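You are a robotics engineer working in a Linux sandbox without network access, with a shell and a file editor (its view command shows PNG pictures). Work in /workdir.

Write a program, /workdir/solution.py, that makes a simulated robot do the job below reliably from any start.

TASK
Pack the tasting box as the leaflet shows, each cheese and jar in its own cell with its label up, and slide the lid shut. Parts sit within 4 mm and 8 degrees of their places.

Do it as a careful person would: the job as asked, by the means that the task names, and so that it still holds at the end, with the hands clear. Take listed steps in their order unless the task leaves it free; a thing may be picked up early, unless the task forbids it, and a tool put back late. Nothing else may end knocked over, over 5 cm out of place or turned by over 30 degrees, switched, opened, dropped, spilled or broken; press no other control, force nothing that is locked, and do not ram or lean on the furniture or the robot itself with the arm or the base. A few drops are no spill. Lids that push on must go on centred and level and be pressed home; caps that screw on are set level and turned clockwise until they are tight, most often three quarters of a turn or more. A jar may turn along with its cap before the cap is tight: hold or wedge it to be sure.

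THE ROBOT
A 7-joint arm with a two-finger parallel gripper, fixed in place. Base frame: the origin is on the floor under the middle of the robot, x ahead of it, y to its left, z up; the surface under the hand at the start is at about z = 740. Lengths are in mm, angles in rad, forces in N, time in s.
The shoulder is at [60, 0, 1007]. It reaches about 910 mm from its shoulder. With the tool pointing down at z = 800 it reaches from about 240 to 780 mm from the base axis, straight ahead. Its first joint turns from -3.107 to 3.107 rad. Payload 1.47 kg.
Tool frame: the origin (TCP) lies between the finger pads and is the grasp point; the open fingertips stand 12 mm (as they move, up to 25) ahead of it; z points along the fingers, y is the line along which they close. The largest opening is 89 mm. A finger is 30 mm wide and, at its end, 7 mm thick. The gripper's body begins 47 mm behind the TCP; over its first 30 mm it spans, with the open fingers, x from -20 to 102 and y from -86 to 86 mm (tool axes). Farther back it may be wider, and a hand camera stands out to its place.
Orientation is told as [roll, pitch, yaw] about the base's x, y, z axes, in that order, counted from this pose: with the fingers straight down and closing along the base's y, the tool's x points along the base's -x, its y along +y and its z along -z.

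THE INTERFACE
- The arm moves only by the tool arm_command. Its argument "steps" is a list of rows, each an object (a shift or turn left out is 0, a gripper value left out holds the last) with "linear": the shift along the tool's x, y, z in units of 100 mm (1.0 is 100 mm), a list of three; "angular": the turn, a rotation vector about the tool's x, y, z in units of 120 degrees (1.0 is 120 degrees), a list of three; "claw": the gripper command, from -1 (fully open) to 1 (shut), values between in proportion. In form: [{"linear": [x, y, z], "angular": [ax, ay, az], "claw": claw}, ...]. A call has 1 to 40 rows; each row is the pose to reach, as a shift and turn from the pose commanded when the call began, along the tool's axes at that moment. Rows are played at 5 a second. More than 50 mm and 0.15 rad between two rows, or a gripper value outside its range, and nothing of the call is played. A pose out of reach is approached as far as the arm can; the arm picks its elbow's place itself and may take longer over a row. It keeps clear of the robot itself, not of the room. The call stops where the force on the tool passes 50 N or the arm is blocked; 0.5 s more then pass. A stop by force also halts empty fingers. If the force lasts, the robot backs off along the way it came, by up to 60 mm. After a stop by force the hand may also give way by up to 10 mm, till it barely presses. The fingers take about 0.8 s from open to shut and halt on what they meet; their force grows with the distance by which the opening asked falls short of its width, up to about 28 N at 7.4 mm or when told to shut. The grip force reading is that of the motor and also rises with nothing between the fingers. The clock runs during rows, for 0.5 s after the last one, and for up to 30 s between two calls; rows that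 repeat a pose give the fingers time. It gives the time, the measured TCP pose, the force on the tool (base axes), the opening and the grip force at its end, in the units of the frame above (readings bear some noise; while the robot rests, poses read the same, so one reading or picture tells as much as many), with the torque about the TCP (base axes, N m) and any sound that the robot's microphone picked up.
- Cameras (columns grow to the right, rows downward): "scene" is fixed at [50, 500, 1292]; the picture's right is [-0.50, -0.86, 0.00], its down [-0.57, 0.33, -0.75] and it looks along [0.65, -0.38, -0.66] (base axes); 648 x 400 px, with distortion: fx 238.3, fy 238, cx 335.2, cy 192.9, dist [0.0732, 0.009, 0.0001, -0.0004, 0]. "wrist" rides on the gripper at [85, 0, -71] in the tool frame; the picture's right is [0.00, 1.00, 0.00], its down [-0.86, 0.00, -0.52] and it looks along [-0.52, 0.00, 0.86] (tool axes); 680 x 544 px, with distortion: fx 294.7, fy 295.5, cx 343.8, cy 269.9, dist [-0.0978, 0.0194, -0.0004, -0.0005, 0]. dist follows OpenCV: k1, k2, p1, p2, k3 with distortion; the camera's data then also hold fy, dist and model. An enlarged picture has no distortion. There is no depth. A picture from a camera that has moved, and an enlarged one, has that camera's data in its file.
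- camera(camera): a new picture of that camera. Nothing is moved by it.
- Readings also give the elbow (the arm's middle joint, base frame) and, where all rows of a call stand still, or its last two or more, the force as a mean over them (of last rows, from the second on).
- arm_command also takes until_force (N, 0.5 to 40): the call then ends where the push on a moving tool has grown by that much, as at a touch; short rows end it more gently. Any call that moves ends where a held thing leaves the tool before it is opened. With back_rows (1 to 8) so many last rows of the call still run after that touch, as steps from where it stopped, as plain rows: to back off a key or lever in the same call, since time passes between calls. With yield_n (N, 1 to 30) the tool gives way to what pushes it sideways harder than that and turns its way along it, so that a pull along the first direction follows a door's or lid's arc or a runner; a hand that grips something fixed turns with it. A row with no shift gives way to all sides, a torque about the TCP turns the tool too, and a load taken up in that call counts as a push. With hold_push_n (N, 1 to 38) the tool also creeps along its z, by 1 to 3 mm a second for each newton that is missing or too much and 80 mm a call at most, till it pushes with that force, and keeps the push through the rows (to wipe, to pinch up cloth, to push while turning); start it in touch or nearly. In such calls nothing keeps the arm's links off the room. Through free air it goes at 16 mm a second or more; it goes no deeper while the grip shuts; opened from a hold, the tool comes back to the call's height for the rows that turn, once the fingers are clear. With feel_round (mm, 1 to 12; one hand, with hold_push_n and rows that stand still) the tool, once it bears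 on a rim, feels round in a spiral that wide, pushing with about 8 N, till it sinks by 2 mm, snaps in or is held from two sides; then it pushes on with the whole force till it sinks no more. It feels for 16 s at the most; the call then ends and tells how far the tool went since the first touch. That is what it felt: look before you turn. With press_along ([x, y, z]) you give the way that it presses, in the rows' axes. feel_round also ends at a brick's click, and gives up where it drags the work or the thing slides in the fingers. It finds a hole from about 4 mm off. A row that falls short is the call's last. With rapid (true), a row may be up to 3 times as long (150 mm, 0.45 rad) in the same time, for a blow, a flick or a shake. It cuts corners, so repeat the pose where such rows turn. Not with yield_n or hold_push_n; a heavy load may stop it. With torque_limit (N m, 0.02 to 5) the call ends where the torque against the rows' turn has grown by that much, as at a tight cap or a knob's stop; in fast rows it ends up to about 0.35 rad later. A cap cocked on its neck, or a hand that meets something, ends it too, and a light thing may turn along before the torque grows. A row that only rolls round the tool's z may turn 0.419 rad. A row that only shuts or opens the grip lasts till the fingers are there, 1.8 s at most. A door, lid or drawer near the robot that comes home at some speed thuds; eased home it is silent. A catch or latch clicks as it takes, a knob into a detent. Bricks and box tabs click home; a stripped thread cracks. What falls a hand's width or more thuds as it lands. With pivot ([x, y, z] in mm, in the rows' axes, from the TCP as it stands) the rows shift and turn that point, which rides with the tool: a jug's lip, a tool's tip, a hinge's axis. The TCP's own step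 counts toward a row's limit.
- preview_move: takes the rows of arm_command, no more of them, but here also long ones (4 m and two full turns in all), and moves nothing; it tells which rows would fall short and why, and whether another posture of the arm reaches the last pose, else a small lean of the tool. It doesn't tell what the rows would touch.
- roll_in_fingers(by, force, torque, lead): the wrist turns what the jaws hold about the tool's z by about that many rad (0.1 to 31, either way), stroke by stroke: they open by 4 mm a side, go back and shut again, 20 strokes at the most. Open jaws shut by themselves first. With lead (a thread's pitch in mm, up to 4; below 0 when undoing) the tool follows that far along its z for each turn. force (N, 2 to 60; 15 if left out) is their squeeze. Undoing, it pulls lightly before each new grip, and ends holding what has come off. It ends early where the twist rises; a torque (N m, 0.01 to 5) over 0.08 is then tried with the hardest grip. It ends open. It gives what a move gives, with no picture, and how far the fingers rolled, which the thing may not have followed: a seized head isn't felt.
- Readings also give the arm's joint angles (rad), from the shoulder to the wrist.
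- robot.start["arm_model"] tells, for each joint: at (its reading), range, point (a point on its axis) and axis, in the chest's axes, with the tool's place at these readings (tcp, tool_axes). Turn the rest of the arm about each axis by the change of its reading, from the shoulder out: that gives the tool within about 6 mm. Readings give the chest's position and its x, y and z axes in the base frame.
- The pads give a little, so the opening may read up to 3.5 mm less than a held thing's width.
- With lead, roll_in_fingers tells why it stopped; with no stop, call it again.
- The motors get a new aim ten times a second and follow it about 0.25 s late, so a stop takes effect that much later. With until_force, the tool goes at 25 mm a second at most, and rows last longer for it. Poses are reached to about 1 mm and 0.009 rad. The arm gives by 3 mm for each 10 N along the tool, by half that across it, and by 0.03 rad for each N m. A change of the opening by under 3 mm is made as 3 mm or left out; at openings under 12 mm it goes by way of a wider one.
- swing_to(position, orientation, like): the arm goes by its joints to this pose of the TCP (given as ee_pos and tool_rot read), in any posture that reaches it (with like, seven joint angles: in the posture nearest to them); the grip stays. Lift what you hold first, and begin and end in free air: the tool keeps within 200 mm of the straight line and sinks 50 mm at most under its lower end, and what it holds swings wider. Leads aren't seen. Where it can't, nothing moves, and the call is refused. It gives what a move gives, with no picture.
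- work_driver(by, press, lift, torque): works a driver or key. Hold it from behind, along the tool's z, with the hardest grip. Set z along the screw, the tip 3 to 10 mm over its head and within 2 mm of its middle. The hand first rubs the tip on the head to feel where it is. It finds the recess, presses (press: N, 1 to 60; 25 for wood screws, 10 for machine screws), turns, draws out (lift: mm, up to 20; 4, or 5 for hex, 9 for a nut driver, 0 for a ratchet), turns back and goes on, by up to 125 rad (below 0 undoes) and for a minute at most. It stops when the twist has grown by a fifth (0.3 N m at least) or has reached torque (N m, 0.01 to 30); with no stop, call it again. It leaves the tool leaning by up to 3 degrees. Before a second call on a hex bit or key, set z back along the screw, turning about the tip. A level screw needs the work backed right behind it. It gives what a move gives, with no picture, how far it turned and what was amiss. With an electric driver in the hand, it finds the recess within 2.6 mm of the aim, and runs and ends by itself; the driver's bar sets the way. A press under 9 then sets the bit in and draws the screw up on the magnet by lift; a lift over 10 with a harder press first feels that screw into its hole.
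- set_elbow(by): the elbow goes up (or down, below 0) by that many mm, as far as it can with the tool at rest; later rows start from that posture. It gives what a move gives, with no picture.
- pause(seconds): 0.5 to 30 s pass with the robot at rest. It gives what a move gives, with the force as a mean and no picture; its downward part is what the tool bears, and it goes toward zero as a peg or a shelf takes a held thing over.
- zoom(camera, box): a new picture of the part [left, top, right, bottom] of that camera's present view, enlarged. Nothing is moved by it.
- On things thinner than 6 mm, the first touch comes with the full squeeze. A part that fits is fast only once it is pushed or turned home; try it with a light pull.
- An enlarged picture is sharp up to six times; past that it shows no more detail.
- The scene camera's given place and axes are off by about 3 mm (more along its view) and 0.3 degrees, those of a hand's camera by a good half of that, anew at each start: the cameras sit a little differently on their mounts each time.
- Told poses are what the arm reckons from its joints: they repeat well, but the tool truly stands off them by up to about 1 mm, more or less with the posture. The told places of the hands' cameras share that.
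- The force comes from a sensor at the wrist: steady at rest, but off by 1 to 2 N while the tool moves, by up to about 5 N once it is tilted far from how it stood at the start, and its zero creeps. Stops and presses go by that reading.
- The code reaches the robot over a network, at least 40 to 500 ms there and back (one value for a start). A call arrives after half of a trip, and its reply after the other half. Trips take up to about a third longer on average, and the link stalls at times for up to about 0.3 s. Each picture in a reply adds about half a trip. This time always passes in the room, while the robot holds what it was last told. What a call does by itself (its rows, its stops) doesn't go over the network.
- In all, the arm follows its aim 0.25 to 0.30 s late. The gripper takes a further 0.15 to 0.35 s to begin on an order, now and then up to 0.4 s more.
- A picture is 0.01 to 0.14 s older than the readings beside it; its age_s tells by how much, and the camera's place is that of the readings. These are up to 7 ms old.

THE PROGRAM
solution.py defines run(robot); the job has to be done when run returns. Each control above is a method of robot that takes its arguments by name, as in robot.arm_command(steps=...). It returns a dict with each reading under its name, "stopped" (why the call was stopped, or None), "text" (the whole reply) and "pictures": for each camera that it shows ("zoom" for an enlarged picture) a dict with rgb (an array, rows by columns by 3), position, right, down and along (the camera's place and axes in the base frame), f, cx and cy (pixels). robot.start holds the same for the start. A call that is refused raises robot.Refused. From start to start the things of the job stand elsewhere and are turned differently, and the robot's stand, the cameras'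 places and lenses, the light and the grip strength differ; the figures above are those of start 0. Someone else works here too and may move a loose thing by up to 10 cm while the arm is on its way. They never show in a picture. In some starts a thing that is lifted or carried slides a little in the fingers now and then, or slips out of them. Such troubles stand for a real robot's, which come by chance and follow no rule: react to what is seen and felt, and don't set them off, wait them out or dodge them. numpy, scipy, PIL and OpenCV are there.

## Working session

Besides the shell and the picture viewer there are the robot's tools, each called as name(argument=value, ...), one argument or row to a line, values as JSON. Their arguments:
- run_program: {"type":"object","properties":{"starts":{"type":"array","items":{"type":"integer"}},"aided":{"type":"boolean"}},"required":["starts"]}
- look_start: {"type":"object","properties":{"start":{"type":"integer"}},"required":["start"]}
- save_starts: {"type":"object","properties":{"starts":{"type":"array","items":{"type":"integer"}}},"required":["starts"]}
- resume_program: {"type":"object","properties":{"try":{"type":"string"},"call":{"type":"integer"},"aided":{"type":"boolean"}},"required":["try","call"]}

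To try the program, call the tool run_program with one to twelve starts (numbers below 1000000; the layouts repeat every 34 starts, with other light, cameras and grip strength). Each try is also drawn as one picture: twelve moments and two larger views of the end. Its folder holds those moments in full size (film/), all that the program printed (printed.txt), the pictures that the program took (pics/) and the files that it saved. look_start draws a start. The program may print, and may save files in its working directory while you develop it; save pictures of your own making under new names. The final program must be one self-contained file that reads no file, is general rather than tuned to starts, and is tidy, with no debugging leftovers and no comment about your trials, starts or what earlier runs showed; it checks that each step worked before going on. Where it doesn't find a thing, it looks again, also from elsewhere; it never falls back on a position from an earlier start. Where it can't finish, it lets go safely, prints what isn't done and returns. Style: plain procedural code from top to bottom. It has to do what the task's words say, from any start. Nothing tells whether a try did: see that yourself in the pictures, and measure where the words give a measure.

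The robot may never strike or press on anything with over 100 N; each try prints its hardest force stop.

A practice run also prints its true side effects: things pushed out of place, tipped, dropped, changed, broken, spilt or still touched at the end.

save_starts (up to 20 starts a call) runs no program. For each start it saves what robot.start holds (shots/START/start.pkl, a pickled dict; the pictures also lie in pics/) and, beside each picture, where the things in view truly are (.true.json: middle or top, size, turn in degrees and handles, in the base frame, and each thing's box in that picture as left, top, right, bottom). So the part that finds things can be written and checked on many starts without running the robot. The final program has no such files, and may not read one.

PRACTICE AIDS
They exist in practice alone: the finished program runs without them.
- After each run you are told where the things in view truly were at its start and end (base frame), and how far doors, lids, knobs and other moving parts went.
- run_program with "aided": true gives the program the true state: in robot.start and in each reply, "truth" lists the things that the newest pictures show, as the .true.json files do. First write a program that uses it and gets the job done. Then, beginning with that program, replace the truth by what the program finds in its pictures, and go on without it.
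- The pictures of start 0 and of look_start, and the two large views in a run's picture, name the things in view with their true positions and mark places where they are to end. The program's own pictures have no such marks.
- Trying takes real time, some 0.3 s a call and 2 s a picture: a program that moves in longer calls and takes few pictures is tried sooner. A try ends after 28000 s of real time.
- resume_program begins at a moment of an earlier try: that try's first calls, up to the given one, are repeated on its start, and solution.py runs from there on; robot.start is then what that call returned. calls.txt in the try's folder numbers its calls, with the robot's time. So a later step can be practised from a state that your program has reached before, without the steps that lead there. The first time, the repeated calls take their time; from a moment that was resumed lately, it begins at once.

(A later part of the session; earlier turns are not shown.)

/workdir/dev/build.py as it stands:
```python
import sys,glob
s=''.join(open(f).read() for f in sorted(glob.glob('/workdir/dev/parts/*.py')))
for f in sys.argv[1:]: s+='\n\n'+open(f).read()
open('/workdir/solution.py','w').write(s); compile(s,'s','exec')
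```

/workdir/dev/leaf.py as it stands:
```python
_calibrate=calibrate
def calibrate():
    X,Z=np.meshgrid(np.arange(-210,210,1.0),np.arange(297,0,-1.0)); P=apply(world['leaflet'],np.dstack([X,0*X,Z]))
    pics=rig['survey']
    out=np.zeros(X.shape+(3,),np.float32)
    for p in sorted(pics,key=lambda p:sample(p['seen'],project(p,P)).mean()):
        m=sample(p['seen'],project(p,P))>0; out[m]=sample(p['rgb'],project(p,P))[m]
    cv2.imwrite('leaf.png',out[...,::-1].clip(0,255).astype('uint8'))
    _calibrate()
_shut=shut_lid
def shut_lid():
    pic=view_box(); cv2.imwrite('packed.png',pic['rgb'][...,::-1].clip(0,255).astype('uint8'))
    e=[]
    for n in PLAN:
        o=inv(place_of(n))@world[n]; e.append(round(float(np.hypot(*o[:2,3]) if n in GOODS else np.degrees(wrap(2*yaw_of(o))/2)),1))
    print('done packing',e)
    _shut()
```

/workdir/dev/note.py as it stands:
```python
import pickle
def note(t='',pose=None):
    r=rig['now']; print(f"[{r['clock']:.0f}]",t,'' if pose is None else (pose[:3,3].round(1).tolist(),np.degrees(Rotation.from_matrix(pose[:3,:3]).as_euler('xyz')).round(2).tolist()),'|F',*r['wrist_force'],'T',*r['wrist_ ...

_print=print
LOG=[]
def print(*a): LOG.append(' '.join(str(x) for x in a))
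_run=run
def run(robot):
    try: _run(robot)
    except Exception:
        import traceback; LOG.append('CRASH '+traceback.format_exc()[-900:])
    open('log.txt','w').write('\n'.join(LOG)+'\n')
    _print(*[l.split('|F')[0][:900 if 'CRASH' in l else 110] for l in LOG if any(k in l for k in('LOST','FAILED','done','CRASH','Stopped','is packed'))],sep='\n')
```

```bash
cd /workdir && cat dev/parts/e_take.py
```

```text
# ---------------------------------------------------------------- choosing a grasp

def grip_width(name):
    if name in GOODS:
        return FLATS if "cheese" in name else 43.6
    return {"box": 8.0, "lid": 16.0}.get(name, 4.0)


def approach_opening(name, width):
    if name in DIVIDERS and fallen(name, world[name]):
        return max(width + 10, 28)
    return width + (6 if in_box(name) else 16)


def hold_at(tips, width, lean=0.0):
    """The tool pose that has the fingertips at this pose; a lean above 0 lifts the camera."""
    return tips @ turn(y=lean) @ DOWN @ shift(z=-finger_tip(width))


def round_yaws(name):
    """The directions from which a cheese or jar can be gripped."""
    top = world[name][:3, 2]
    if abs(top[2]) < 0.97:
        return np.arctan2(top[1], top[0]) + np.array([0, np.pi])
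    if "cheese" in name and top[2] > 0:
        return yaw_of(world[name]) + np.arange(8) * np.pi / 4 + np.pi / 8
    return yaw_of(world["box"]) + np.arange(24) * np.pi / 12


def round_grasps(name, leans, yaws, depth=4.0):
    """Grasps of a cheese or jar with the fingertips so far past its middle."""
    seats = [inv(world[name]) @ flat_pose(*middle_of(name, world[name]), yaw) for yaw in yaws]
    return [hold_at(seat @ shift(-depth * np.sin(lean), 0, -depth * np.cos(lean)), grip_width(name), lean)
            for lean in leans for seat in seats]


def grasps(name, leans=np.arange(0, 0.9, 0.1)):
    """The usual ways to hold a thing: tool poses in its own frame."""
    if name in GOODS:
        return round_grasps(name, leans, round_yaws(name))
    if name == "lid":
        seats, level, rise = [flat_pose(HANDLE_X, 0, 0, yaw) for yaw in (np.pi / 2, -np.pi / 2)], 6.5, 16
    elif name == "box":
        walls = [shift(x, y) for x in (0, -60, 60) for y in (66, -66)] + [flat_pose(-96, 0, 0, np.pi / 2)]
        seats, level, rise = [wall @ turn(z=yaw) for wall in walls for yaw in (0, np.pi)], 50.5, 16
    else:
        seats, level, rise = [turn(z=yaw) @ shift(x) for yaw in (np.pi / 2, -np.pi / 2) for x in (22, -22)], 16.0, 10
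    return [hold_at(seat @ shift(z=level + rise * abs(np.sin(lean))), grip_width(name), lean)
            for lean in leans for seat in seats]


def hand_tilt(pose):
    return tilt_of(pose @ DOWN)


def same_spot(a, b):
    """Whether two tool poses put the fingertips in the same places."""
    return apart(a @ shift(z=22), b @ shift(z=22)) < 2.8 and abs(a[:3, 1] @ b[:3, 1]) > 0.995


def best_grasp(name, holds, width=None, least=-1.0, suits=lambda hold: True):
    """The most upright of these grasps that is within reach and has room for the fingers; None if none has."""
    points = hand_points(approach_opening(name, width or grip_width(name)))
    best, hollow = (-np.inf, None), name == "box" or in_box(name)
    for hold in sorted(holds, key=lambda hold: hand_tilt(world[name] @ hold)):
        pose = world[name] @ hold
        if hand_tilt(pose) > 1.2 or 3 * 12 - 100 * hand_tilt(pose) < best[0]:
            break
        if min(reach_margin(pose), reach_margin(raised(pose, 60))) < 0 or apply(pose, points)[:, 2].min() < TABLE:
            continue
        if any(same_spot(pose, other) for other in rig["blocked"]):
            continue
        room = min(clearance(apply(pose @ shift(z=-back), points), [name], hollow) for back in (0, 12, 25, 50, 110))
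        score = 3 * min(room, 12) - 100 * hand_tilt(pose) - 60 * (not suits(hold)) - 2 * abs(polar(pose)[3])
        if room > least and score > best[0]:
            best = (score, hold)
    return best[1]


def first_found(options):
    return next((option for option in options if option is not None), None)


# ---------------------------------------------------------------- taking hold and letting go

def lies_as(name, pose):
    """Whether a thing lies as in this pose, but for the spin of a round one."""
    turned = np.linalg.norm(pose[:3, 2] - world[name][:3, 2]) if name in GOODS else angle_between(pose, world[name])
    return np.linalg.norm(middle_of(name, pose) - middle_of(name, world[name])) < 4 and turned < 0.1


def look_before_grasp(name, hold):
    """Measure a thing from over its grasp; gives whether it is about where the grasp was planned."""
    planned, pics = world[name], []
    for height in {"box": (140,), "lid": (170, 70)}.get(name, (100,)):
        goal = world[name] @ hold
        if hand_tilt(goal) > 0.9:
            goal = upright(*goal[:3, 3], split_lean(goal)[1])
        view = above(goal @ shift(z=-height), 0)
        travel(view)
        open_wide()
        pics.append(photo_of(name))
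        if not spot(name, pics):
            find_again(name)
            if not lies_as(name, planned):
                return False
            put(name, shift(*middle_of(name, world[name]) - middle_of(name, planned)) @ planned)
            travel(view)  # it is there, and only shows badly from here
        if apart(planned, world[name]) > 15 or angle_between(planned, world[name]) > 0.2:
            return False
    return True


def still_between_fingers(name):
    pics = without([photo()], rig["packed"] if name == "box" else [])
    pose, quality = fit(pics, name, world[name], freedom_at(name, world[name]), (6, 3, 1.5))
    note(f"between {name} q {quality:.2f}", inv(world[name]) @ pose) if quality < 0.5 or apart(pose, world[name]) > 3 else 0
    return quality > 0.3 and apart(pose, world[name]) < 5


def reach_down(name, hold, wide):
    """Come down round a thing with open fingers; gives whether they got there."""
    goal = world[name] @ hold
    near = goal @ shift(z=-46 if in_box(name) or hand_tilt(goal) > 0.9 else -28)
    if hand_tilt(goal) > 0.9:
        grip(wide)
        travel(near)
    line(near, 20, 3, width=wide)
    settle(near)
    if line(goal, 5, until_force=5) and apart(tool(), goal) > 2:
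        rig["blocked"].append(goal)
        return False
    return True


def back_off():
    route([tool() @ shift(z=-30), above(tool() @ shift(z=-30), 50)], 15)


def take(name, plan, width=None):
    """Grip a thing with the grasp that plan() gives, again if it has moved; gives False if there is no grasp."""
    width = width or grip_width(name)
    for attempt in range(10):
        hold = plan()
        if hold is None:
            return False
        note(f"take {name} {polar(world[name] @ hold).round(2).tolist()}")
        if not look_before_grasp(name, hold):
            continue
        wide = approach_opening(name, width)
        if reach_down(name, hold, wide) and (attempt > 2 or fallen(name, world[name]) or still_between_fingers(name)):
            grip(width - 7.5 if width > 20 else 0)
            if abs(opening() - width) < (5 if width > 20 else 2.2):
                if name in GOODS:
                    grip(min(opening() - 2.2, width - 1.5))  # firm enough; a harder squeeze would flip it if it slipped
                off = inv(world[name] @ hold) @ tool()  # the pads square the thing up, except along their faces
                hold = hold @ shift(off[0, 3], 0, off[2, 3]) @ turn(y=rotvec(off)[1])
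                rig.update({"held": name, "in hand": inv(hold), "aim": tool(), "blocked": []})
                return True
            note("bad grip")
            rig["blocked"].append(world[name] @ hold)
            grip(wide)
        note(f"missed {name}")
        back_off()
    return False


def lift(by):
    """Raise what has been gripped; gives whether it is still held."""
    route([raised(rig["aim"], 4), raised(rig["aim"], 10), raised(rig["aim"], 30), above(rig["aim"], by)], 14, 0)
    return still_held()


def still_held():
    """Whether the fingers still hold their thing; if not, it is taken to lie below them."""
    name = rig["held"]
    if name and (opening() < 1.8 or rig["now"]["finger_force"] < 1.5):
        note(f"LOST {name}", tool() @ rig["in hand"])
        world[name], rig["held"] = flat_pose(*held_pose()[:2, 3], TABLE, yaw_of(held_pose())), None
        rig["lost"].add(name)
    return rig["held"] is not None


def tool_for(pose):
    """The tool pose that puts the held thing at this pose."""
    return pose @ inv(rig["in hand"])


def held_pose():
    return tool() @ rig["in hand"]


def let_go(rests_at, rise=70):
    """Open the fingers a little and draw the hand up and away."""
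    name, rig["held"], width = rig["held"], None, opening()
    put(name, rests_at)
    if "cheese" in name and in_box(name):
        grip(width + 1)  # it slides to the floor between the pads
    grip(width + (10 if name not in GOODS else 6 if in_box(name) else 14))
    clear = raised(rig["aim"], 15) @ shift(z=-18)
    route([raised(rig["aim"], 4), clear, above(clear, rise - 33)], 14, 2)


def set_down(place):
    """Carry the held thing to a place and lower it till it rests; gives whether it was let go there."""
    goal = tool_for(place)
    travel(raised(goal, 56))
    if still_held():
        line(raised(goal, 16), 12, 0)
        line(raised(goal, -3), 3, until_force=3)
    if not still_held():
        return False
    note("set down", inv(place) @ held_pose())
    let_go(place)
    return True


def table_places(name, attitude):
    """Poses of the held thing in this attitude on bare spots of the table, the nearest and handiest first."""
    room, shape = room_map(name), SHAPES[name]
    points = apply(attitude, outer_points(name))
    attitude = shift(*-points.mean(0)[:2], -points[:, 2].min()) @ attitude
    spots = np.dstack([room[0], np.full(room[0].shape[:2], TABLE)])[::6, ::6].reshape(-1, 3)
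    radius = np.hypot(*(spots[:, :2] - SHOULDER[:2]).T)
    free = room_at(room, spots) - np.hypot(*shape["hull"][1:4:2])
    cost = np.linalg.norm(spots - held_pose()[:3, 3], axis=1) - 4 * np.minimum(free, 40)
    for k in np.argsort(cost):
        if free[k] > 15 and 320 < radius[k] < 650:
            places = [flat_pose(*spots[k], yaw) @ attitude for yaw in np.arange(24) * np.pi / 12]
            outward = unit(spots[k, :2] - SHOULDER[:2])
            yield from sorted(places, key=lambda pose: -pose[:2, 2] @ outward if abs(pose[2, 2]) < 0.7
                              else abs(polar(tool_for(pose))[3]))[:9]


def set_on_table(attitude=np.eye(4)):
    """Put the held thing down where the hand can take it again; goods that aren't upright yet need room for that."""
    name, points = rig["held"], hand_points(opening() + 14)
    for place in itertools.islice(table_places(name, attitude), 4000):
        poses = [tool_for(place), raised(tool_for(place), 60)]
        if name in GOODS and fallen(name, place):
            top = place[:2, 2] if abs(place[2, 2]) < 0.7 else place[:2, 3] - SHOULDER[:2]
            tips = flat_pose(*middle_of(name, place), np.arctan2(-top[1], -top[0]))
            poses.append(hold_at(tips, grip_width(name), RIGHTING_LEAN))
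        if all(reach_margin(pose) > 10 for pose in poses) and all(clearance(apply(pose, points), [name]) > 12 for pose in poses):
            set_down(place)
            if tilt_of(place) > 0.1:
                rig["lost"].add(name)
            return
    raise RuntimeError(f"there is no room to set down the {name}")


def pressing_pose(name):
    """A tool pose that puts the shut fingertips on top of a flat thing, as near its middle as the arm can reach."""
    spots = [(x, 0, 5) for x in (0, -30, 30, -60)] + [(HANDLE_X, y, HANDLE[5]) for y in (0, 35, -35)]
    if name in DIVIDERS:
        spots = [(2 * np.sign(world[name][2, 0]), y, 15) for y in (0, 35, -35)]
    for point, lean in itertools.product(apply(world[name], spots), np.arange(0, 0.65, 0.1)):
        bearing = polar(shift(*point) @ DOWN)[1]
        pose = hold_at(flat_pose(*point[:2], point[2] + 16 * np.sin(lean), bearing + np.pi), 0, lean)
        if (min(reach_margin(raised(pose, height)) for height in (-15, 40)) > 0
                and clearance(apply(pose, hand_points(0)), [name]) > 0):
            return pose
    raise RuntimeError(f"there is no way to grip the {name}")


def press_and_draw(pose, step):
    """Press the shut fingertips on what lies under this tool pose, and draw it along by friction."""
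    grip(0)
    travel(raised(pose, 40))
    settle(raised(pose, 25))
    line(raised(pose, -15), 5, until_force=3)
    note("pressing", inv(pose) @ tool())
    if tool()[2, 3] < pose[2, 3] + 5:
        pace = min(np.linalg.norm(step) / 5, 5)
        line(rig["aim"], rest=4, hold_push_n=6, press_along=(-tool()[2, :3]).tolist())
        line(shift(*step) @ rig["aim"], pace, hold_push_n=6, press_along=(-tool()[2, :3]).tolist())
        note("drawn", inv(pose) @ tool())
    rig["aim"] = tool()
    line(above(tool(), 70), 15)


def draw_aside(name):
    """Press on the lid or a divider that can't be gripped where it lies, and draw it to a freer, handier spot."""
    look_round([name])
    pose, room = pressing_pose(name), room_map(name)
    table = cv2.convexHull(room[0][room[1] > 25].astype(np.float32))
    outline = apply(world[name], surface_points(SHAPES[name]["hull"], 16))

    def merit(step):
        half, moved = np.vstack([outline + step / 3, outline + step * 2 / 3]), outline + step
        inside = cv2.pointPolygonTest(table, moved.mean(0)[:2].tolist(), True)
        handle = apply(world[name], (HANDLE_X * (name == "lid"), 0, 0)) + step
        return (2 * min(inside, 40) + 8 * min(clearance(np.vstack([half, moved]), [name]), 5)
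                + 2 * min(room_at(room, moved).min(), 50) - 300 * np.mean(room_at(room, half) == 0)
                - max(abs(polar(shift(*handle) @ DOWN)[0] - 480), 100) - 0.2 * np.linalg.norm(step))

    steps = np.vstack([circle(length, 0, 36) for length in (40, 80, 120)])
    if outline[:, 2].max() > TABLE + (22 if name == "lid" else 6):  # what it lies on may come along, unless it slides off
        steps = [step for step in steps[:72] if np.linalg.norm(step) < 41 or name == "lid" and step @ world[name][:3, 0] < -56]
    step = max(steps, key=merit)
    note(f"draw {step.round()} {polar(pose).round(2)}")
    press_and_draw(pose, step)
    world[name] = shift(*step) @ world[name]
    find_again(name)
```

```bash
cd /workdir && cat dev/parts/g_pack.py
```

```text
# ---------------------------------------------------------------- packing

def place_of(name):
    return world["box"] @ shift(*PLAN[name], FLOOR)


def seat_yaw(name):
    """The held part's yaw in the box that leaves the hand the most room."""
    if name in DIVIDERS:
        points = hand_points(14)
        seats = {yaw: tool_for(place_of(name) @ turn(z=yaw)) for yaw in (0, np.pi)}
        return max(seats, key=lambda yaw: min(spare([seats[yaw], raised(seats[yaw], 75)]), 20)
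                   + 3 * min(gap_to("box", apply(seats[yaw], points), True).min(), 2) - abs(polar(seats[yaw])[3]))
    stance = best_stance(name)
    if "cheese" in name:
        stance = min(stances(name), key=lambda stance: abs(inv(stance @ DOWN)[0, 3] - rig["in hand"][0, 3]))
    return yaw_of(stance) - split_lean(inv(rig["in hand"]))[1]


def box_stands(pic):
    """Measure the box; gives whether it is still where it was."""
    before = world["box"]
    return spot("box", [pic]) and apart(before, world["box"]) < 5 and angle_between(before, world["box"]) < 0.05


def hover(name):
    """Bring the held part over its place; gives its yaw in the box, or None if it has to be fetched anew."""
    for _ in range(5):
        yaw = seat_yaw(name)
        goal = tool_for(raised(place_of(name), 78) @ turn(z=yaw))
        if spare([goal, raised(goal, -78)]) < -8:
            break
        travel(goal)
        if not still_held():
            return None
        if box_stands(photo()):
            return yaw
        view_box()
        if not still_held():
            return None
    set_on_table()
    return None


def height_in_box():
    return held_pose()[2, 3] - TABLE - FLOOR


def lower_divider(name, yaw, attempt):
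    """Askew between the walls, then straight and down into its slot; gives whether it got far enough to let go.

    As it straightens it centres the loose box on itself, so only the slot's place along the box has to be aimed at.
    """
    seat = place_of(name) @ turn(z=yaw)
    settle(tool_for(seat @ flat_pose(0, 0, 70, 0.42)))
    if line(tool_for(seat @ flat_pose(0, 0, 44, 0.42)), 5, 0, until_force=4):
        return False
    line(tool_for(raised(seat, 42)), 4)
    if not spot("box", [photo()]):
        return False
    aside = (0, 1.3, -1.3)[attempt % 3]
    seat = place_of(name) @ shift(aside, (inv(place_of(name)) @ held_pose())[1, 3]) @ turn(z=yaw)
    settle(tool_for(raised(seat, 41)))
    line(tool_for(raised(seat, -1.5)), 3, until_force=8)
    note("divider down", inv(place_of(name)) @ held_pose())
    return still_held() and height_in_box() < 27


def lower_goods(name, yaw):
    """Down to the floor of its cell, or till the fingertips reach the dividers; gives whether it may be let go.

    A cheese then slides the last bit down between the opening pads.
    """
    seat = place_of(name) @ turn(z=yaw)
    tips = apply(tool_for(seat), (0, 0, finger_tip(opening())))[2] - TABLE
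    height = max(WEB_TOP + 0.8 - tips, -0.3)
    settle(tool_for(raised(seat, 68)))
    line(tool_for(raised(seat, height)), 5, until_force=4)
    note("goods down", inv(place_of(name)) @ held_pose())
    return still_held() and height_in_box() < height + 12


def press_divider(name, yaw):
    """Press a divider home with the fingertips; gives whether it ends level with the long one."""
    top = world["box"] @ upright(*PLAN[name], WEB_TOP + finger_tip(0), yaw)
    line(raised(top, 45), 15, 3, width=0)
    line(raised(top, -3), 4, until_force=12)
    note("pressed", inv(top) @ tool())
    level = tool()[2, 3] < top[2, 3] + 1.5
    line(raised(top, 75), 15, 2, width=40)
    return level


def deliver(name):
    """Put the held part in its place, or back on the table if it won't go in."""
    for attempt in range(6 if name in DIVIDERS else 2):
        yaw = hover(name)
        if yaw is None:
            return
        if lower_divider(name, yaw, attempt) if name in DIVIDERS else lower_goods(name, yaw):
            proud, hand_yaw = height_in_box() > 1.5, split_lean(inv(world["box"]) @ tool())[1]
            let_go(place_of(name) @ turn(z=yaw), 60 if name in GOODS else 85)
            if name in DIVIDERS and proud and not press_divider(name, hand_yaw):
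                rig["lost"].add(name)
            return
        if not still_held():
            return
        line(raised(rig["aim"], max(78 - height_in_box(), 0)), 8)
    if still_held():
        set_on_table()


def misplaced_by(name, pic):
    """How far a part sits from its place, as a share of what is allowed; infinite if it doesn't show there."""
    start = place_of(name) @ turn(z=yaw_of(inv(world["box"]) @ world[name]))
    starts = [start @ turn(z=yaw) for yaw in ((0, 0.12, -0.12) if name in DIVIDERS else (0,))]
    pics = without([pic], set(rig["packed"]) & set(GOODS) if name in DIVIDERS else [])
    pose, quality = best_of(fit(pics, name, start, freedom_at(name, start)) for start in starts)
    off = inv(place_of(name)) @ pose
    note(f"sits {name} q {quality:.2f}", off)
    if quality < 0.45:
        return np.inf
    world[name] = pose
    if name in GOODS:
        return np.hypot(*off[:2, 3]) / 4
    return max(abs(off[0, 3]) / 4, abs(wrap(2 * yaw_of(off))) / np.radians(16))


def tipping(name):
    """How a divider that lies flat on a wall tips as slanting fingers close on its faces."""
    up = np.round(world[name][2, 0]) * (abs(world[name][2, 0]) > 0.98)
    return shift(-2 * up, 0, 11) @ turn(y=0.44 * up) @ shift(2 * up, 0, -11)


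def face_grasp(name):
    if tilt_of(tipping(name)) > 0:
        return best_grasp(name, [tipping(name) @ shift(z=4) @ hold for hold in grasps(name, [0])])
    return first_found(best_grasp(name, [shift(z=less) @ hold for hold in grasps(name)]) for less in (0, 6))


def span(name):
    """The width of a fallen divider seen from above."""
    rise = abs(world[name][2, 2])
    return DIVIDER[5] * np.sqrt(1 - rise ** 2) + grip_width(name) * rise


def edge_grasp(name):
    """A grasp of a fallen divider across its width: well round an end that juts out, else level with its lower side."""
    pose, width = world[name], span(name)
    depth = min(15 * abs(pose[2, 2]) + 2 * abs(pose[2, 0]), 8) - 0.6
    yaws = np.arctan2(pose[1, 1], pose[0, 1]) + np.array([0, np.pi])

    def holds(along, deeper):
        x, y, z = apply(pose, (0, along, 15))
        return [inv(pose) @ hold_at(flat_pose(x, y, z - depth - deeper + 16 * abs(np.sin(lean)), yaw), width, lean)
                for yaw in yaws for lean in (0, 0.15, -0.15, 0.3, -0.3)]

    spots = [holds(68, 3) + holds(-68, 3), holds(0, 0), holds(48, 0) + holds(-48, 0), holds(25, 0) + holds(-25, 0)]
    return first_found(best_grasp(name, choice, width) for choice in spots)


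def lay_on_wall(name):
    """Lay a divider that is held by its edges on a wall of the box, its top edge outward, to take it by its faces."""
    lying = shift(z=RIM + 2) @ turn(x=-np.pi / 2) @ turn(z=np.sign(rig["in hand"][2, 0]) * np.pi / 2) @ shift(z=-15)
    walls = [turn(z=yaw) @ shift(x, 66) for yaw in (0, np.pi) for x in (0, 35, -35)] + [turn(z=np.pi / 2) @ shift(0, 96)]

    def merit(wall):
        place = world[name] = world["box"] @ wall @ lying
        hold = face_grasp(name)
        if hold is None:
            return -np.inf
        room = min(spare([tool_for(place), place @ hold]), polar(place @ hold @ shift(z=-300))[0] - 220)
        return min(room, 40) - 0.05 * apart(place, tool())

    wall = max(walls, key=merit)
    travel(tool_for(raised(world["box"] @ wall @ lying, 70)))
    if still_held() and box_stands(photo()):
        set_down(world["box"] @ wall @ lying)
    elif still_held():
        view_box()
        if still_held():
            set_on_table(held_pose())


def packing_grasp(name):
    """The grasp with which a part goes into the box; goods are held square by their tops."""
    if name in DIVIDERS:
        return face_grasp(name)
    if fallen(name, world[name]):
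        return None
    level = 33.5 if "jar" in name else WEB_TOP - FLOOR + 0.8 if in_box(name) else 28.0
    yaws = np.arange(8) * np.pi / 4 + np.pi / 8 if "cheese" in name else round_yaws(name) - yaw_of(world[name])
    along = -inv(best_stance(name))[0, 3]

    def grasp(offsets, least):
        seats = [turn(z=yaw) @ shift(offset, 0, level) for yaw in yaws for offset in offsets]
        return best_grasp(name, [hold_at(seat, grip_width(name)) for seat in seats], least=least)

    choices = [([along], 0.5)]
    if in_box(name):  # near a wall the fingers have to stand farther off
        choices += [([far, -far], 0.5) for far in (9, 13, 16)] + [([16, -16], -2)]
    return first_found(grasp(*choice) for choice in choices)


def righting_grasp(name):
    """A grasp of a fallen cheese or jar from which a turn of the wrist brings its top end up."""
    yaws = [yaw for yaw in round_yaws(name) if world[name][:2, 2] @ (np.cos(yaw), np.sin(yaw)) < 0.5]
    return best_grasp(name, round_grasps(name, [RIGHTING_LEAN], yaws)) if fallen(name, world[name]) else None


def draw_in_cell(name, to):
    """Draw a cheese or jar over the floor of its cell, till its middle is at this x and y in the box."""
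    middle = apply(inv(world["box"]), middle_of(name, world[name]))
    top = 2 * middle[2] - FLOOR + finger_tip(0)
    step = apply(world["box"], (*to, middle[2])) - middle_of(name, world[name])
    along = np.abs(to - middle[:2]).argmax()  # the pads lie lengthwise, against tipping
    ways = [[world["box"] @ upright(*spot, top, yaw) for spot in (middle[:2], to)] for yaw in (np.array([0, 2, 1, 3]) + along) * np.pi / 2]
    press_and_draw(max(ways, key=lambda way: min(spare(way), 3))[0], step)
    open_wide()
    world[name] = shift(*step) @ world[name]


def draw_from_wall(name):
    """Make room for a finger between the box's wall and the end of a cheese or jar that lies in a cell."""
    middle = apply(inv(world["box"]), middle_of(name, world[name]))[:2]
    along = np.abs(inv(world["box"])[:2, :3] @ world[name][:3, 2]).argmax()
    limit = (92, 62)[along] - 20 - GOODS[name][2] / 2
    if abs(middle[along]) < limit + 1.5:
        raise RuntimeError(f"there is no way to grip the {name}")
    middle[along] = (limit - 13) * np.sign(middle[along])  # it rocks before it slides
    draw_in_cell(name, middle)
    rig["lost"].add(name)


def take_anyhow(name):
    """Grip a cheese or jar round its middle, else by its ends if it lies, else just by its upper part."""
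    for depth, across in itertools.product((4, -8.5, -12, -15), (0, np.pi / 2)):
        if across and abs(world[name][2, 2]) > 0.3:
            continue
        width, leans = GOODS[name][2] if across else grip_width(name), np.arange(-0.4, 0.9, 0.1)
        if take(name, lambda: best_grasp(name, round_grasps(name, leans, round_yaws(name) + across, depth), width), width):
            return True
    return False


def turn_up_divider(name):
    """Bring a fallen divider a step on: from leaning to flat on the table, and from there onto a wall of the box."""
    other = DIVIDERS[1]
    if name != other and not in_box(name) and not fallen(other, world[other]) and face_grasp(other) is not None:
        world[name], world[other] = world[other], world[name]  # they are alike, and the one that stands may be in the way
        return
    rise = abs(world[name][2, 2])
    if not take(name, lambda: edge_grasp(name), span(name)):
        draw_aside(name)
    elif lift(90):
        if rise < 0.15:
            lay_on_wall(name)
        else:
            set_on_table(held_pose() @ turn(y=0.6 * (rise > 0.9)))


def turn_up_goods(name):
    """Bring a cheese or jar that can't be gripped for packing into a better lie or to a better spot."""
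    righting = take(name, lambda: righting_grasp(name))
    if not righting and not take_anyhow(name):
        if not in_box(name):
            raise RuntimeError(f"there is no way to grip the {name}")
        draw_from_wall(name)
        return
    attitude = tool() @ turn(y=RIGHTING_TURN * righting) @ rig["in hand"]
    if lift(76 if in_box(name) else 58):
        set_on_table(attitude)


def fetch(name):
    """Lift a part for packing; gives False if it first had to be turned over or moved."""
    if take(name, lambda: packing_grasp(name)):
        if name in DIVIDERS:
            rig["in hand"] = rig["in hand"] @ tipping(name)
        return lift(76 if in_box(name) else 58)
    look_round([])
    if packing_grasp(name) is None:
        (turn_up_divider if name in DIVIDERS else turn_up_goods)(name)
    return False


def at_place(name):
    off = inv(place_of(name)) @ world[name]
    return np.hypot(*off[:2, 3]) < 12 and abs(off[2, 3]) < 2 and tilt_of(off) < 0.07


def sits_off(name):
    """Find out where a part has got to; gives how far that is from its place, as a share of what is allowed."""
    if at_place(name) and name not in rig["lost"]:
        pic = photo()
        error = misplaced_by(name, pic) if spot("box", [pic]) else np.inf
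        if error > 0.7:
            error = misplaced_by(name, view_box())
        if error < np.inf:
            return error
        rig["lost"].add(name)
    if name in rig["lost"]:
        find_again(name)
    if not in_box(name):
        return np.inf
    pic = view_box()
    return misplaced_by(name, pic) if at_place(name) else np.inf


def straighten(name):
    """Push a divider that has been knocked askew square again, from a cell into which it juts.

    The fingers do it if such a cell is empty, else the part that stands in it.
    """
    askew = wrap(2 * yaw_of(inv(world["box"]) @ world[name]))
    for y in CELL_Y, -CELL_Y:
        side = -np.sign(y * askew)
        spots = [(PLAN[name][0] + side * off, y, z + finger_tip(0)) for off, z in ((28, 100), (28, 29), (9.7, 29))]
        ways = [[world["box"] @ upright(*spot, yaw) for spot in spots] for yaw in (np.pi / 2, -np.pi / 2)]
        over, beside, against = max(ways, key=spare)
        if spare([over, against]) > 0 and clearance(apply(beside, hand_points(0)), ["box", *DIVIDERS]) > 2:
            grip(0)
            travel(over)
            if not line(beside, 5, until_force=4):
                route([against, against, beside], 3)
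            line(over, 15)
            grip(FULL_OPEN)
            return
    for part in [part for part in rig["packed"] if part in GOODS]:
        off, y = PLAN[part][0] - PLAN[name][0], PLAN[part][1]
        if abs(off) < CELL_X and off * y * askew < 0:
            for x in PLAN[name][0] + np.sign(off) * (GOODS[part][1] + 1.5), PLAN[part][0]:
                if misplaced_by(part, view_box()) < np.inf:
                    draw_in_cell(part, (x, y))
            return


def errors_of(names):
    """How far packed parts sit from their places; what is in doubt is looked at from other sides too.

    A divider that doesn't show between the goods round it can't have left its slot.
    """
    pic = view_box()
    errors = {name: misplaced_by(name, pic) for name in names}
    for pose in sorted(views_all_round("box", 215), key=lambda pose: abs(angle_between(pose, tool()) - np.pi / 2))[:2]:
        doubtful = [name for name in names if errors[name] > 0.7]
        if doubtful:
            travel(pose)
            pic = photo_of("box")
            spot("box", [pic])
            errors.update({name: min(errors[name], misplaced_by(name, pic)) for name in doubtful})
    return {name: error for name, error in errors.items() if name in GOODS or error < np.inf}


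def square_dividers():
    for name, error in errors_of(DIVIDERS).items():
        if error > 0.6:
            straighten(name)


def pack(name):
    """Put one part in its place and see that it sits there."""
    for attempt in range(14):
        if not in_box(name):
            make_room(False)
        if name in GOODS and at_place(name) and attempt % 4 < 3:
            draw_in_cell(name, PLAN[name])
        elif fetch(name):
            deliver(name)
        done = sits_off(name) < (0.7 if attempt < 3 else 0.9)
        if done:
            rig["packed"].append(name)
        if attempt > 0 and name in GOODS and (done or not in_box(name)):
            square_dividers()
        if done:
            return
    raise RuntimeError(f"the {name} doesn't stay in its place")


def put_right():
    """Set right whatever has been pushed out of place; gives the parts that still don't sit right."""
    for _ in range(3):
        amiss = [name for name, error in errors_of(PLAN).items() if error > 0.75]
        if not amiss:
            return []
        for name in amiss:
            if name in DIVIDERS:
                straighten(name)
                continue
            rig["packed"].remove(name)
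            if sits_off(name) > 0.7:
                pack(name)
            else:
                rig["packed"].append(name)
    return [name for name, error in errors_of(PLAN).items() if error > 1]
```

```bash
cd /workdir && cat dev/parts/h_lid.py
```

```text
# ---------------------------------------------------------------- the lid

def runway_hold():
    """The upright grasp of the lid with which the hand has the most room to slide it in."""
    return max(grasps("lid", [0]), key=lambda hold: runway_spare(world["box"], split_lean(hold)[1]))


def rim_pose(hold):
    """Where the lid can lie askew on the box's rim, set down with this grasp and taken up for sliding."""
    for yaw in 0.2, -0.2, 0.7, -0.7, 1.2, -1.2:
        pose = world["box"] @ flat_pose(-25, 0, RIM, yaw)
        hands = [raised(pose @ grasp, up) for grasp in (hold, runway_hold()) for up in (0, 40)]
        if spare(hands) > 0 and gap_to("leaflet", apply(pose, surface_points(SHAPES["lid"]["hull"], 20))).min() > 8:
            return pose
    return None


def lay_on_rim():
    """Lay the held lid on the box, where it lies level and can be gripped true."""
    for _ in range(5):
        pose = rim_pose(inv(rig["in hand"]))
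        if pose is None:
            break
        before = world["box"]
        travel(tool_for(raised(pose, 30)))
        if not still_held():
            return
        if spot("box", [photo()]) and apart(before, world["box"]) < 8:
            pose = world["box"] @ inv(before) @ pose
            line(tool_for(raised(pose, 13)), 8, 0)
            line(tool_for(raised(pose, -3)), 2, until_force=3)
            note("laid", inv(pose) @ held_pose())
            if still_held():
                let_go(pose)
            return
        find_again("box")
        if not still_held():
            return
    set_on_table()


def nose_at(x, y, z, attitude=(0, 0, 0)):
    """The tool pose that puts the middle of the lid's front edge here in the box."""
    return tool_for(world["box"] @ flat_pose(x, y, z, attitude[2]) @ turn(*attitude[:2]) @ shift(95.5))


def feel():
    """The push against the lid's nose, and the moment with which the nose is held down."""
    reply = call("pause", seconds=1.0)
    return np.array([np.dot(reply["wrist_force"], world["box"][:3, 0]), -np.dot(reply["wrist_torque"], world["box"][:3, 1])])


def handle_in_hand():
    """Where the camera sees the held lid's handle, in the tool frame."""
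    pose, _ = fit([photo()], "lid", held_pose(), SLID, (12, 6, 3, 1.5))
    return apply(inv(tool()) @ pose, (HANDLE_X, 0, 10))


def line_up():
    """Carry the lid from the rim to the box's open end; gives whether it still sits in the fingers as it was gripped."""
    gripped = handle_in_hand()
    route([raised(rig["aim"], 16), nose_at(99.5, -7, RIM + 16, ASKEW)], 16, 2)
    if not still_held():
        return False
    settle(rig["aim"])
    slid = handle_in_hand() - gripped
    note(f"nose slid {slid.round(1).tolist()}", inv(world["box"]) @ held_pose() @ shift(-95.5))
    if np.linalg.norm(slid) > 3:
        rig["in hand"] = shift(*slid) @ rig["in hand"]
    return np.linalg.norm(slid) <= 3


def start_lid():
    """Lead the lid's nose into the grooves; gives whether it is under their lips and hasn't just pushed the box away."""
    free, (roll, pitch, yaw) = feel(), ASKEW
    route([nose_at(99.5, -7, SILL + 3, ASKEW)], 4, 0)
    route([nose_at(99.5, -7, SILL - 2.5, ASKEW), nose_at(99.5, 0, SILL - 2.5, ASKEW)], 2, 0)
    route([nose_at(96, 0, SILL - 2.5, (0.6 * roll, pitch, yaw)), nose_at(88, 0, SILL - 2.2, (0, pitch, 0))], 1.2, 0)
    route([nose_at(76, 0, SILL - 0.5), nose_at(66, 0, SILL + 0.5)], 3)
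    pushed = (feel() - free)[0]
    line(nose_at(66, 0, SILL + 8), 2.5)
    held_down = (feel() - free)[1]
    note(f"entry push {pushed:.2f} held down {held_down:.3f}")
    if not still_held() or pushed > PUSH or held_down < 0.03:
        return False
    route([nose_at(64, 0, SILL + 0.5), nose_at(40, 0, SILL + 0.5)], 4)
    pics = without([photo()], ["lid"])
    pose, quality = best_of(fit(pics, "box", world["box"] @ shift(-back), ON_TABLE) for back in (0, 10, 20))
    note(f"entry box q {quality:.2f}", inv(world["box"]) @ pose)
    if not still_held() or quality < 0.4 or apart(pose, world["box"]) > 28:
        return False
    if apart(pose, world["box"]) > 3:
        put("box", pose)
        line(nose_at(40, 0, SILL + 0.5), 4)
    return True


def slide_home():
    """Push the lid home between loosened fingers, where it can't bind; stop if it starts to take the box along."""
    slack, start = 3, (inv(world["box"]) @ held_pose())[0, 3] - 95.5
    end = LID_HOME - 95.5 - slack - 2
    grip(grip_width("lid") + 2 * slack)
    free = feel()
    for x in np.linspace(start - slack, end + 8, 2 + int((start - end) / 45))[1:]:
        line(nose_at(x, 0, SILL + 0.5), 8)
        pushed = (feel() - free)[0]
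        note(f"stroke {x:.0f} push {pushed:.2f}")
        if pushed > PUSH:
            rig["jams"] += 1
            break
    else:
        line(nose_at(end, 0, SILL + 0.5), 1.5, 2)
    let_go(world["box"] @ shift(max((inv(world["box"]) @ held_pose())[0, 3] + slack, LID_HOME), 0, SILL))


def slide_in():
    """Take the lid off the rim and slide it into its grooves, or lay it back if its nose doesn't enter."""
    laid = world["lid"]
    if not spot("box", [photo_of("lid")]):
        view_box()
    if not take("lid", lambda: runway_hold() if on_rim() else None):
        return
    if apart(laid, world["lid"]) > 8:  # the box may have been moved along with it
        lift(40)
    elif line_up():
        if start_lid():
            slide_home()
        elif still_held():
            route([nose_at(64, 0, SILL + 0.5), nose_at(118, 0, SILL + 0.5), nose_at(118, 0, RIM + 30)], 6)
    if still_held():
        lay_on_rim()


def lid_gap():
    """How far the lid stands open; infinite if it doesn't show in the grooves."""
    travel(min(views_of("box", 270), key=lambda pose: angle_between(pose, tool())))
    wide = photo()
    pose, quality = slid([wide], "box")
    note(f"pushed along q {quality:.2f}", inv(world["box"]) @ pose)
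    if quality > 0.4:
        put("box", pose)
    before, close = world["box"], view_box()
    pose, _ = lid_in_box([close, wide] if apart(before, world["box"]) < 3 else [close, photo()])
    if pose is None:
        rig["lost"].add("lid")
        return np.inf
    world["lid"] = pose
    return (inv(world["box"]) @ pose)[0, 3] - LID_HOME


def push_lid():
    """Straddle the handle of a lid that stands open in its grooves, and push it home."""
    hold = runway_hold()
    goal = world["lid"] @ hold
    grip(32)
    travel(raised(goal, 60))
    pose, quality = fit([photo()], "handle", world["lid"], ON_TABLE)
    note(f"handle q {quality:.2f}", inv(world["lid"]) @ pose)
    if quality < 0.3 or apart(pose @ hold, goal) > 4:
        return
    settle(raised(goal, 22))
    if line(goal, 5, until_force=5) and apart(tool(), goal) > 3:
        back_off()
    else:
        rig.update({"held": "lid", "in hand": inv(hold)})
        slide_home()


def about_handle(angle):
    """The lid's turn about its handle; above 0 its nose rises."""
    return shift(HANDLE_X, 0, 10) @ turn(y=angle) @ shift(-HANDLE_X, 0, -10)


def handle_grasp():
    """A grasp of the handle; for more reach the hand may slant across it, which tips the lid up as the fingers shut."""
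    ways = [shift(z=8 * slant) @ about_handle(slant) @ shift(y=aside) for slant in (0, 0.25) for aside in (0, 25, -25)]
    return first_found(best_grasp("lid", [way @ hold for hold in grasps("lid", np.arange(0, 0.65, 0.1))],
                                  suits=lambda hold: rim_pose(squared(hold)) is not None) for way in ways)


def squared(hold):
    return about_handle(np.arctan(hold[2, 1] / hold[0, 1])) @ hold


def shut_lid():
    """Bring the lid on from wherever it is: from the table to the rim, from there into the grooves, and home."""
    for _ in range(16):
        if "lid" in rig["lost"]:
            find_again("lid")
        if in_grooves(world["lid"]):
            gap = lid_gap()
            if gap < 1.5:
                return
            if rig["jams"] > 3:
                break
            if gap < np.inf:
                push_lid()
        elif on_rim():
            slide_in()
        else:
            make_room(True)
            if not take("lid", handle_grasp):
                draw_aside("lid")
                continue
            rig["in hand"] = inv(squared(inv(rig["in hand"])))
            if lift(70):
                lay_on_rim()
    raise RuntimeError("the lid doesn't slide shut")
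```

```bash
cd /workdir && python3 dev/build.py dev/note.py dev/leaf.py && wc -l solution.py
```

```text
2383 solution.py
```

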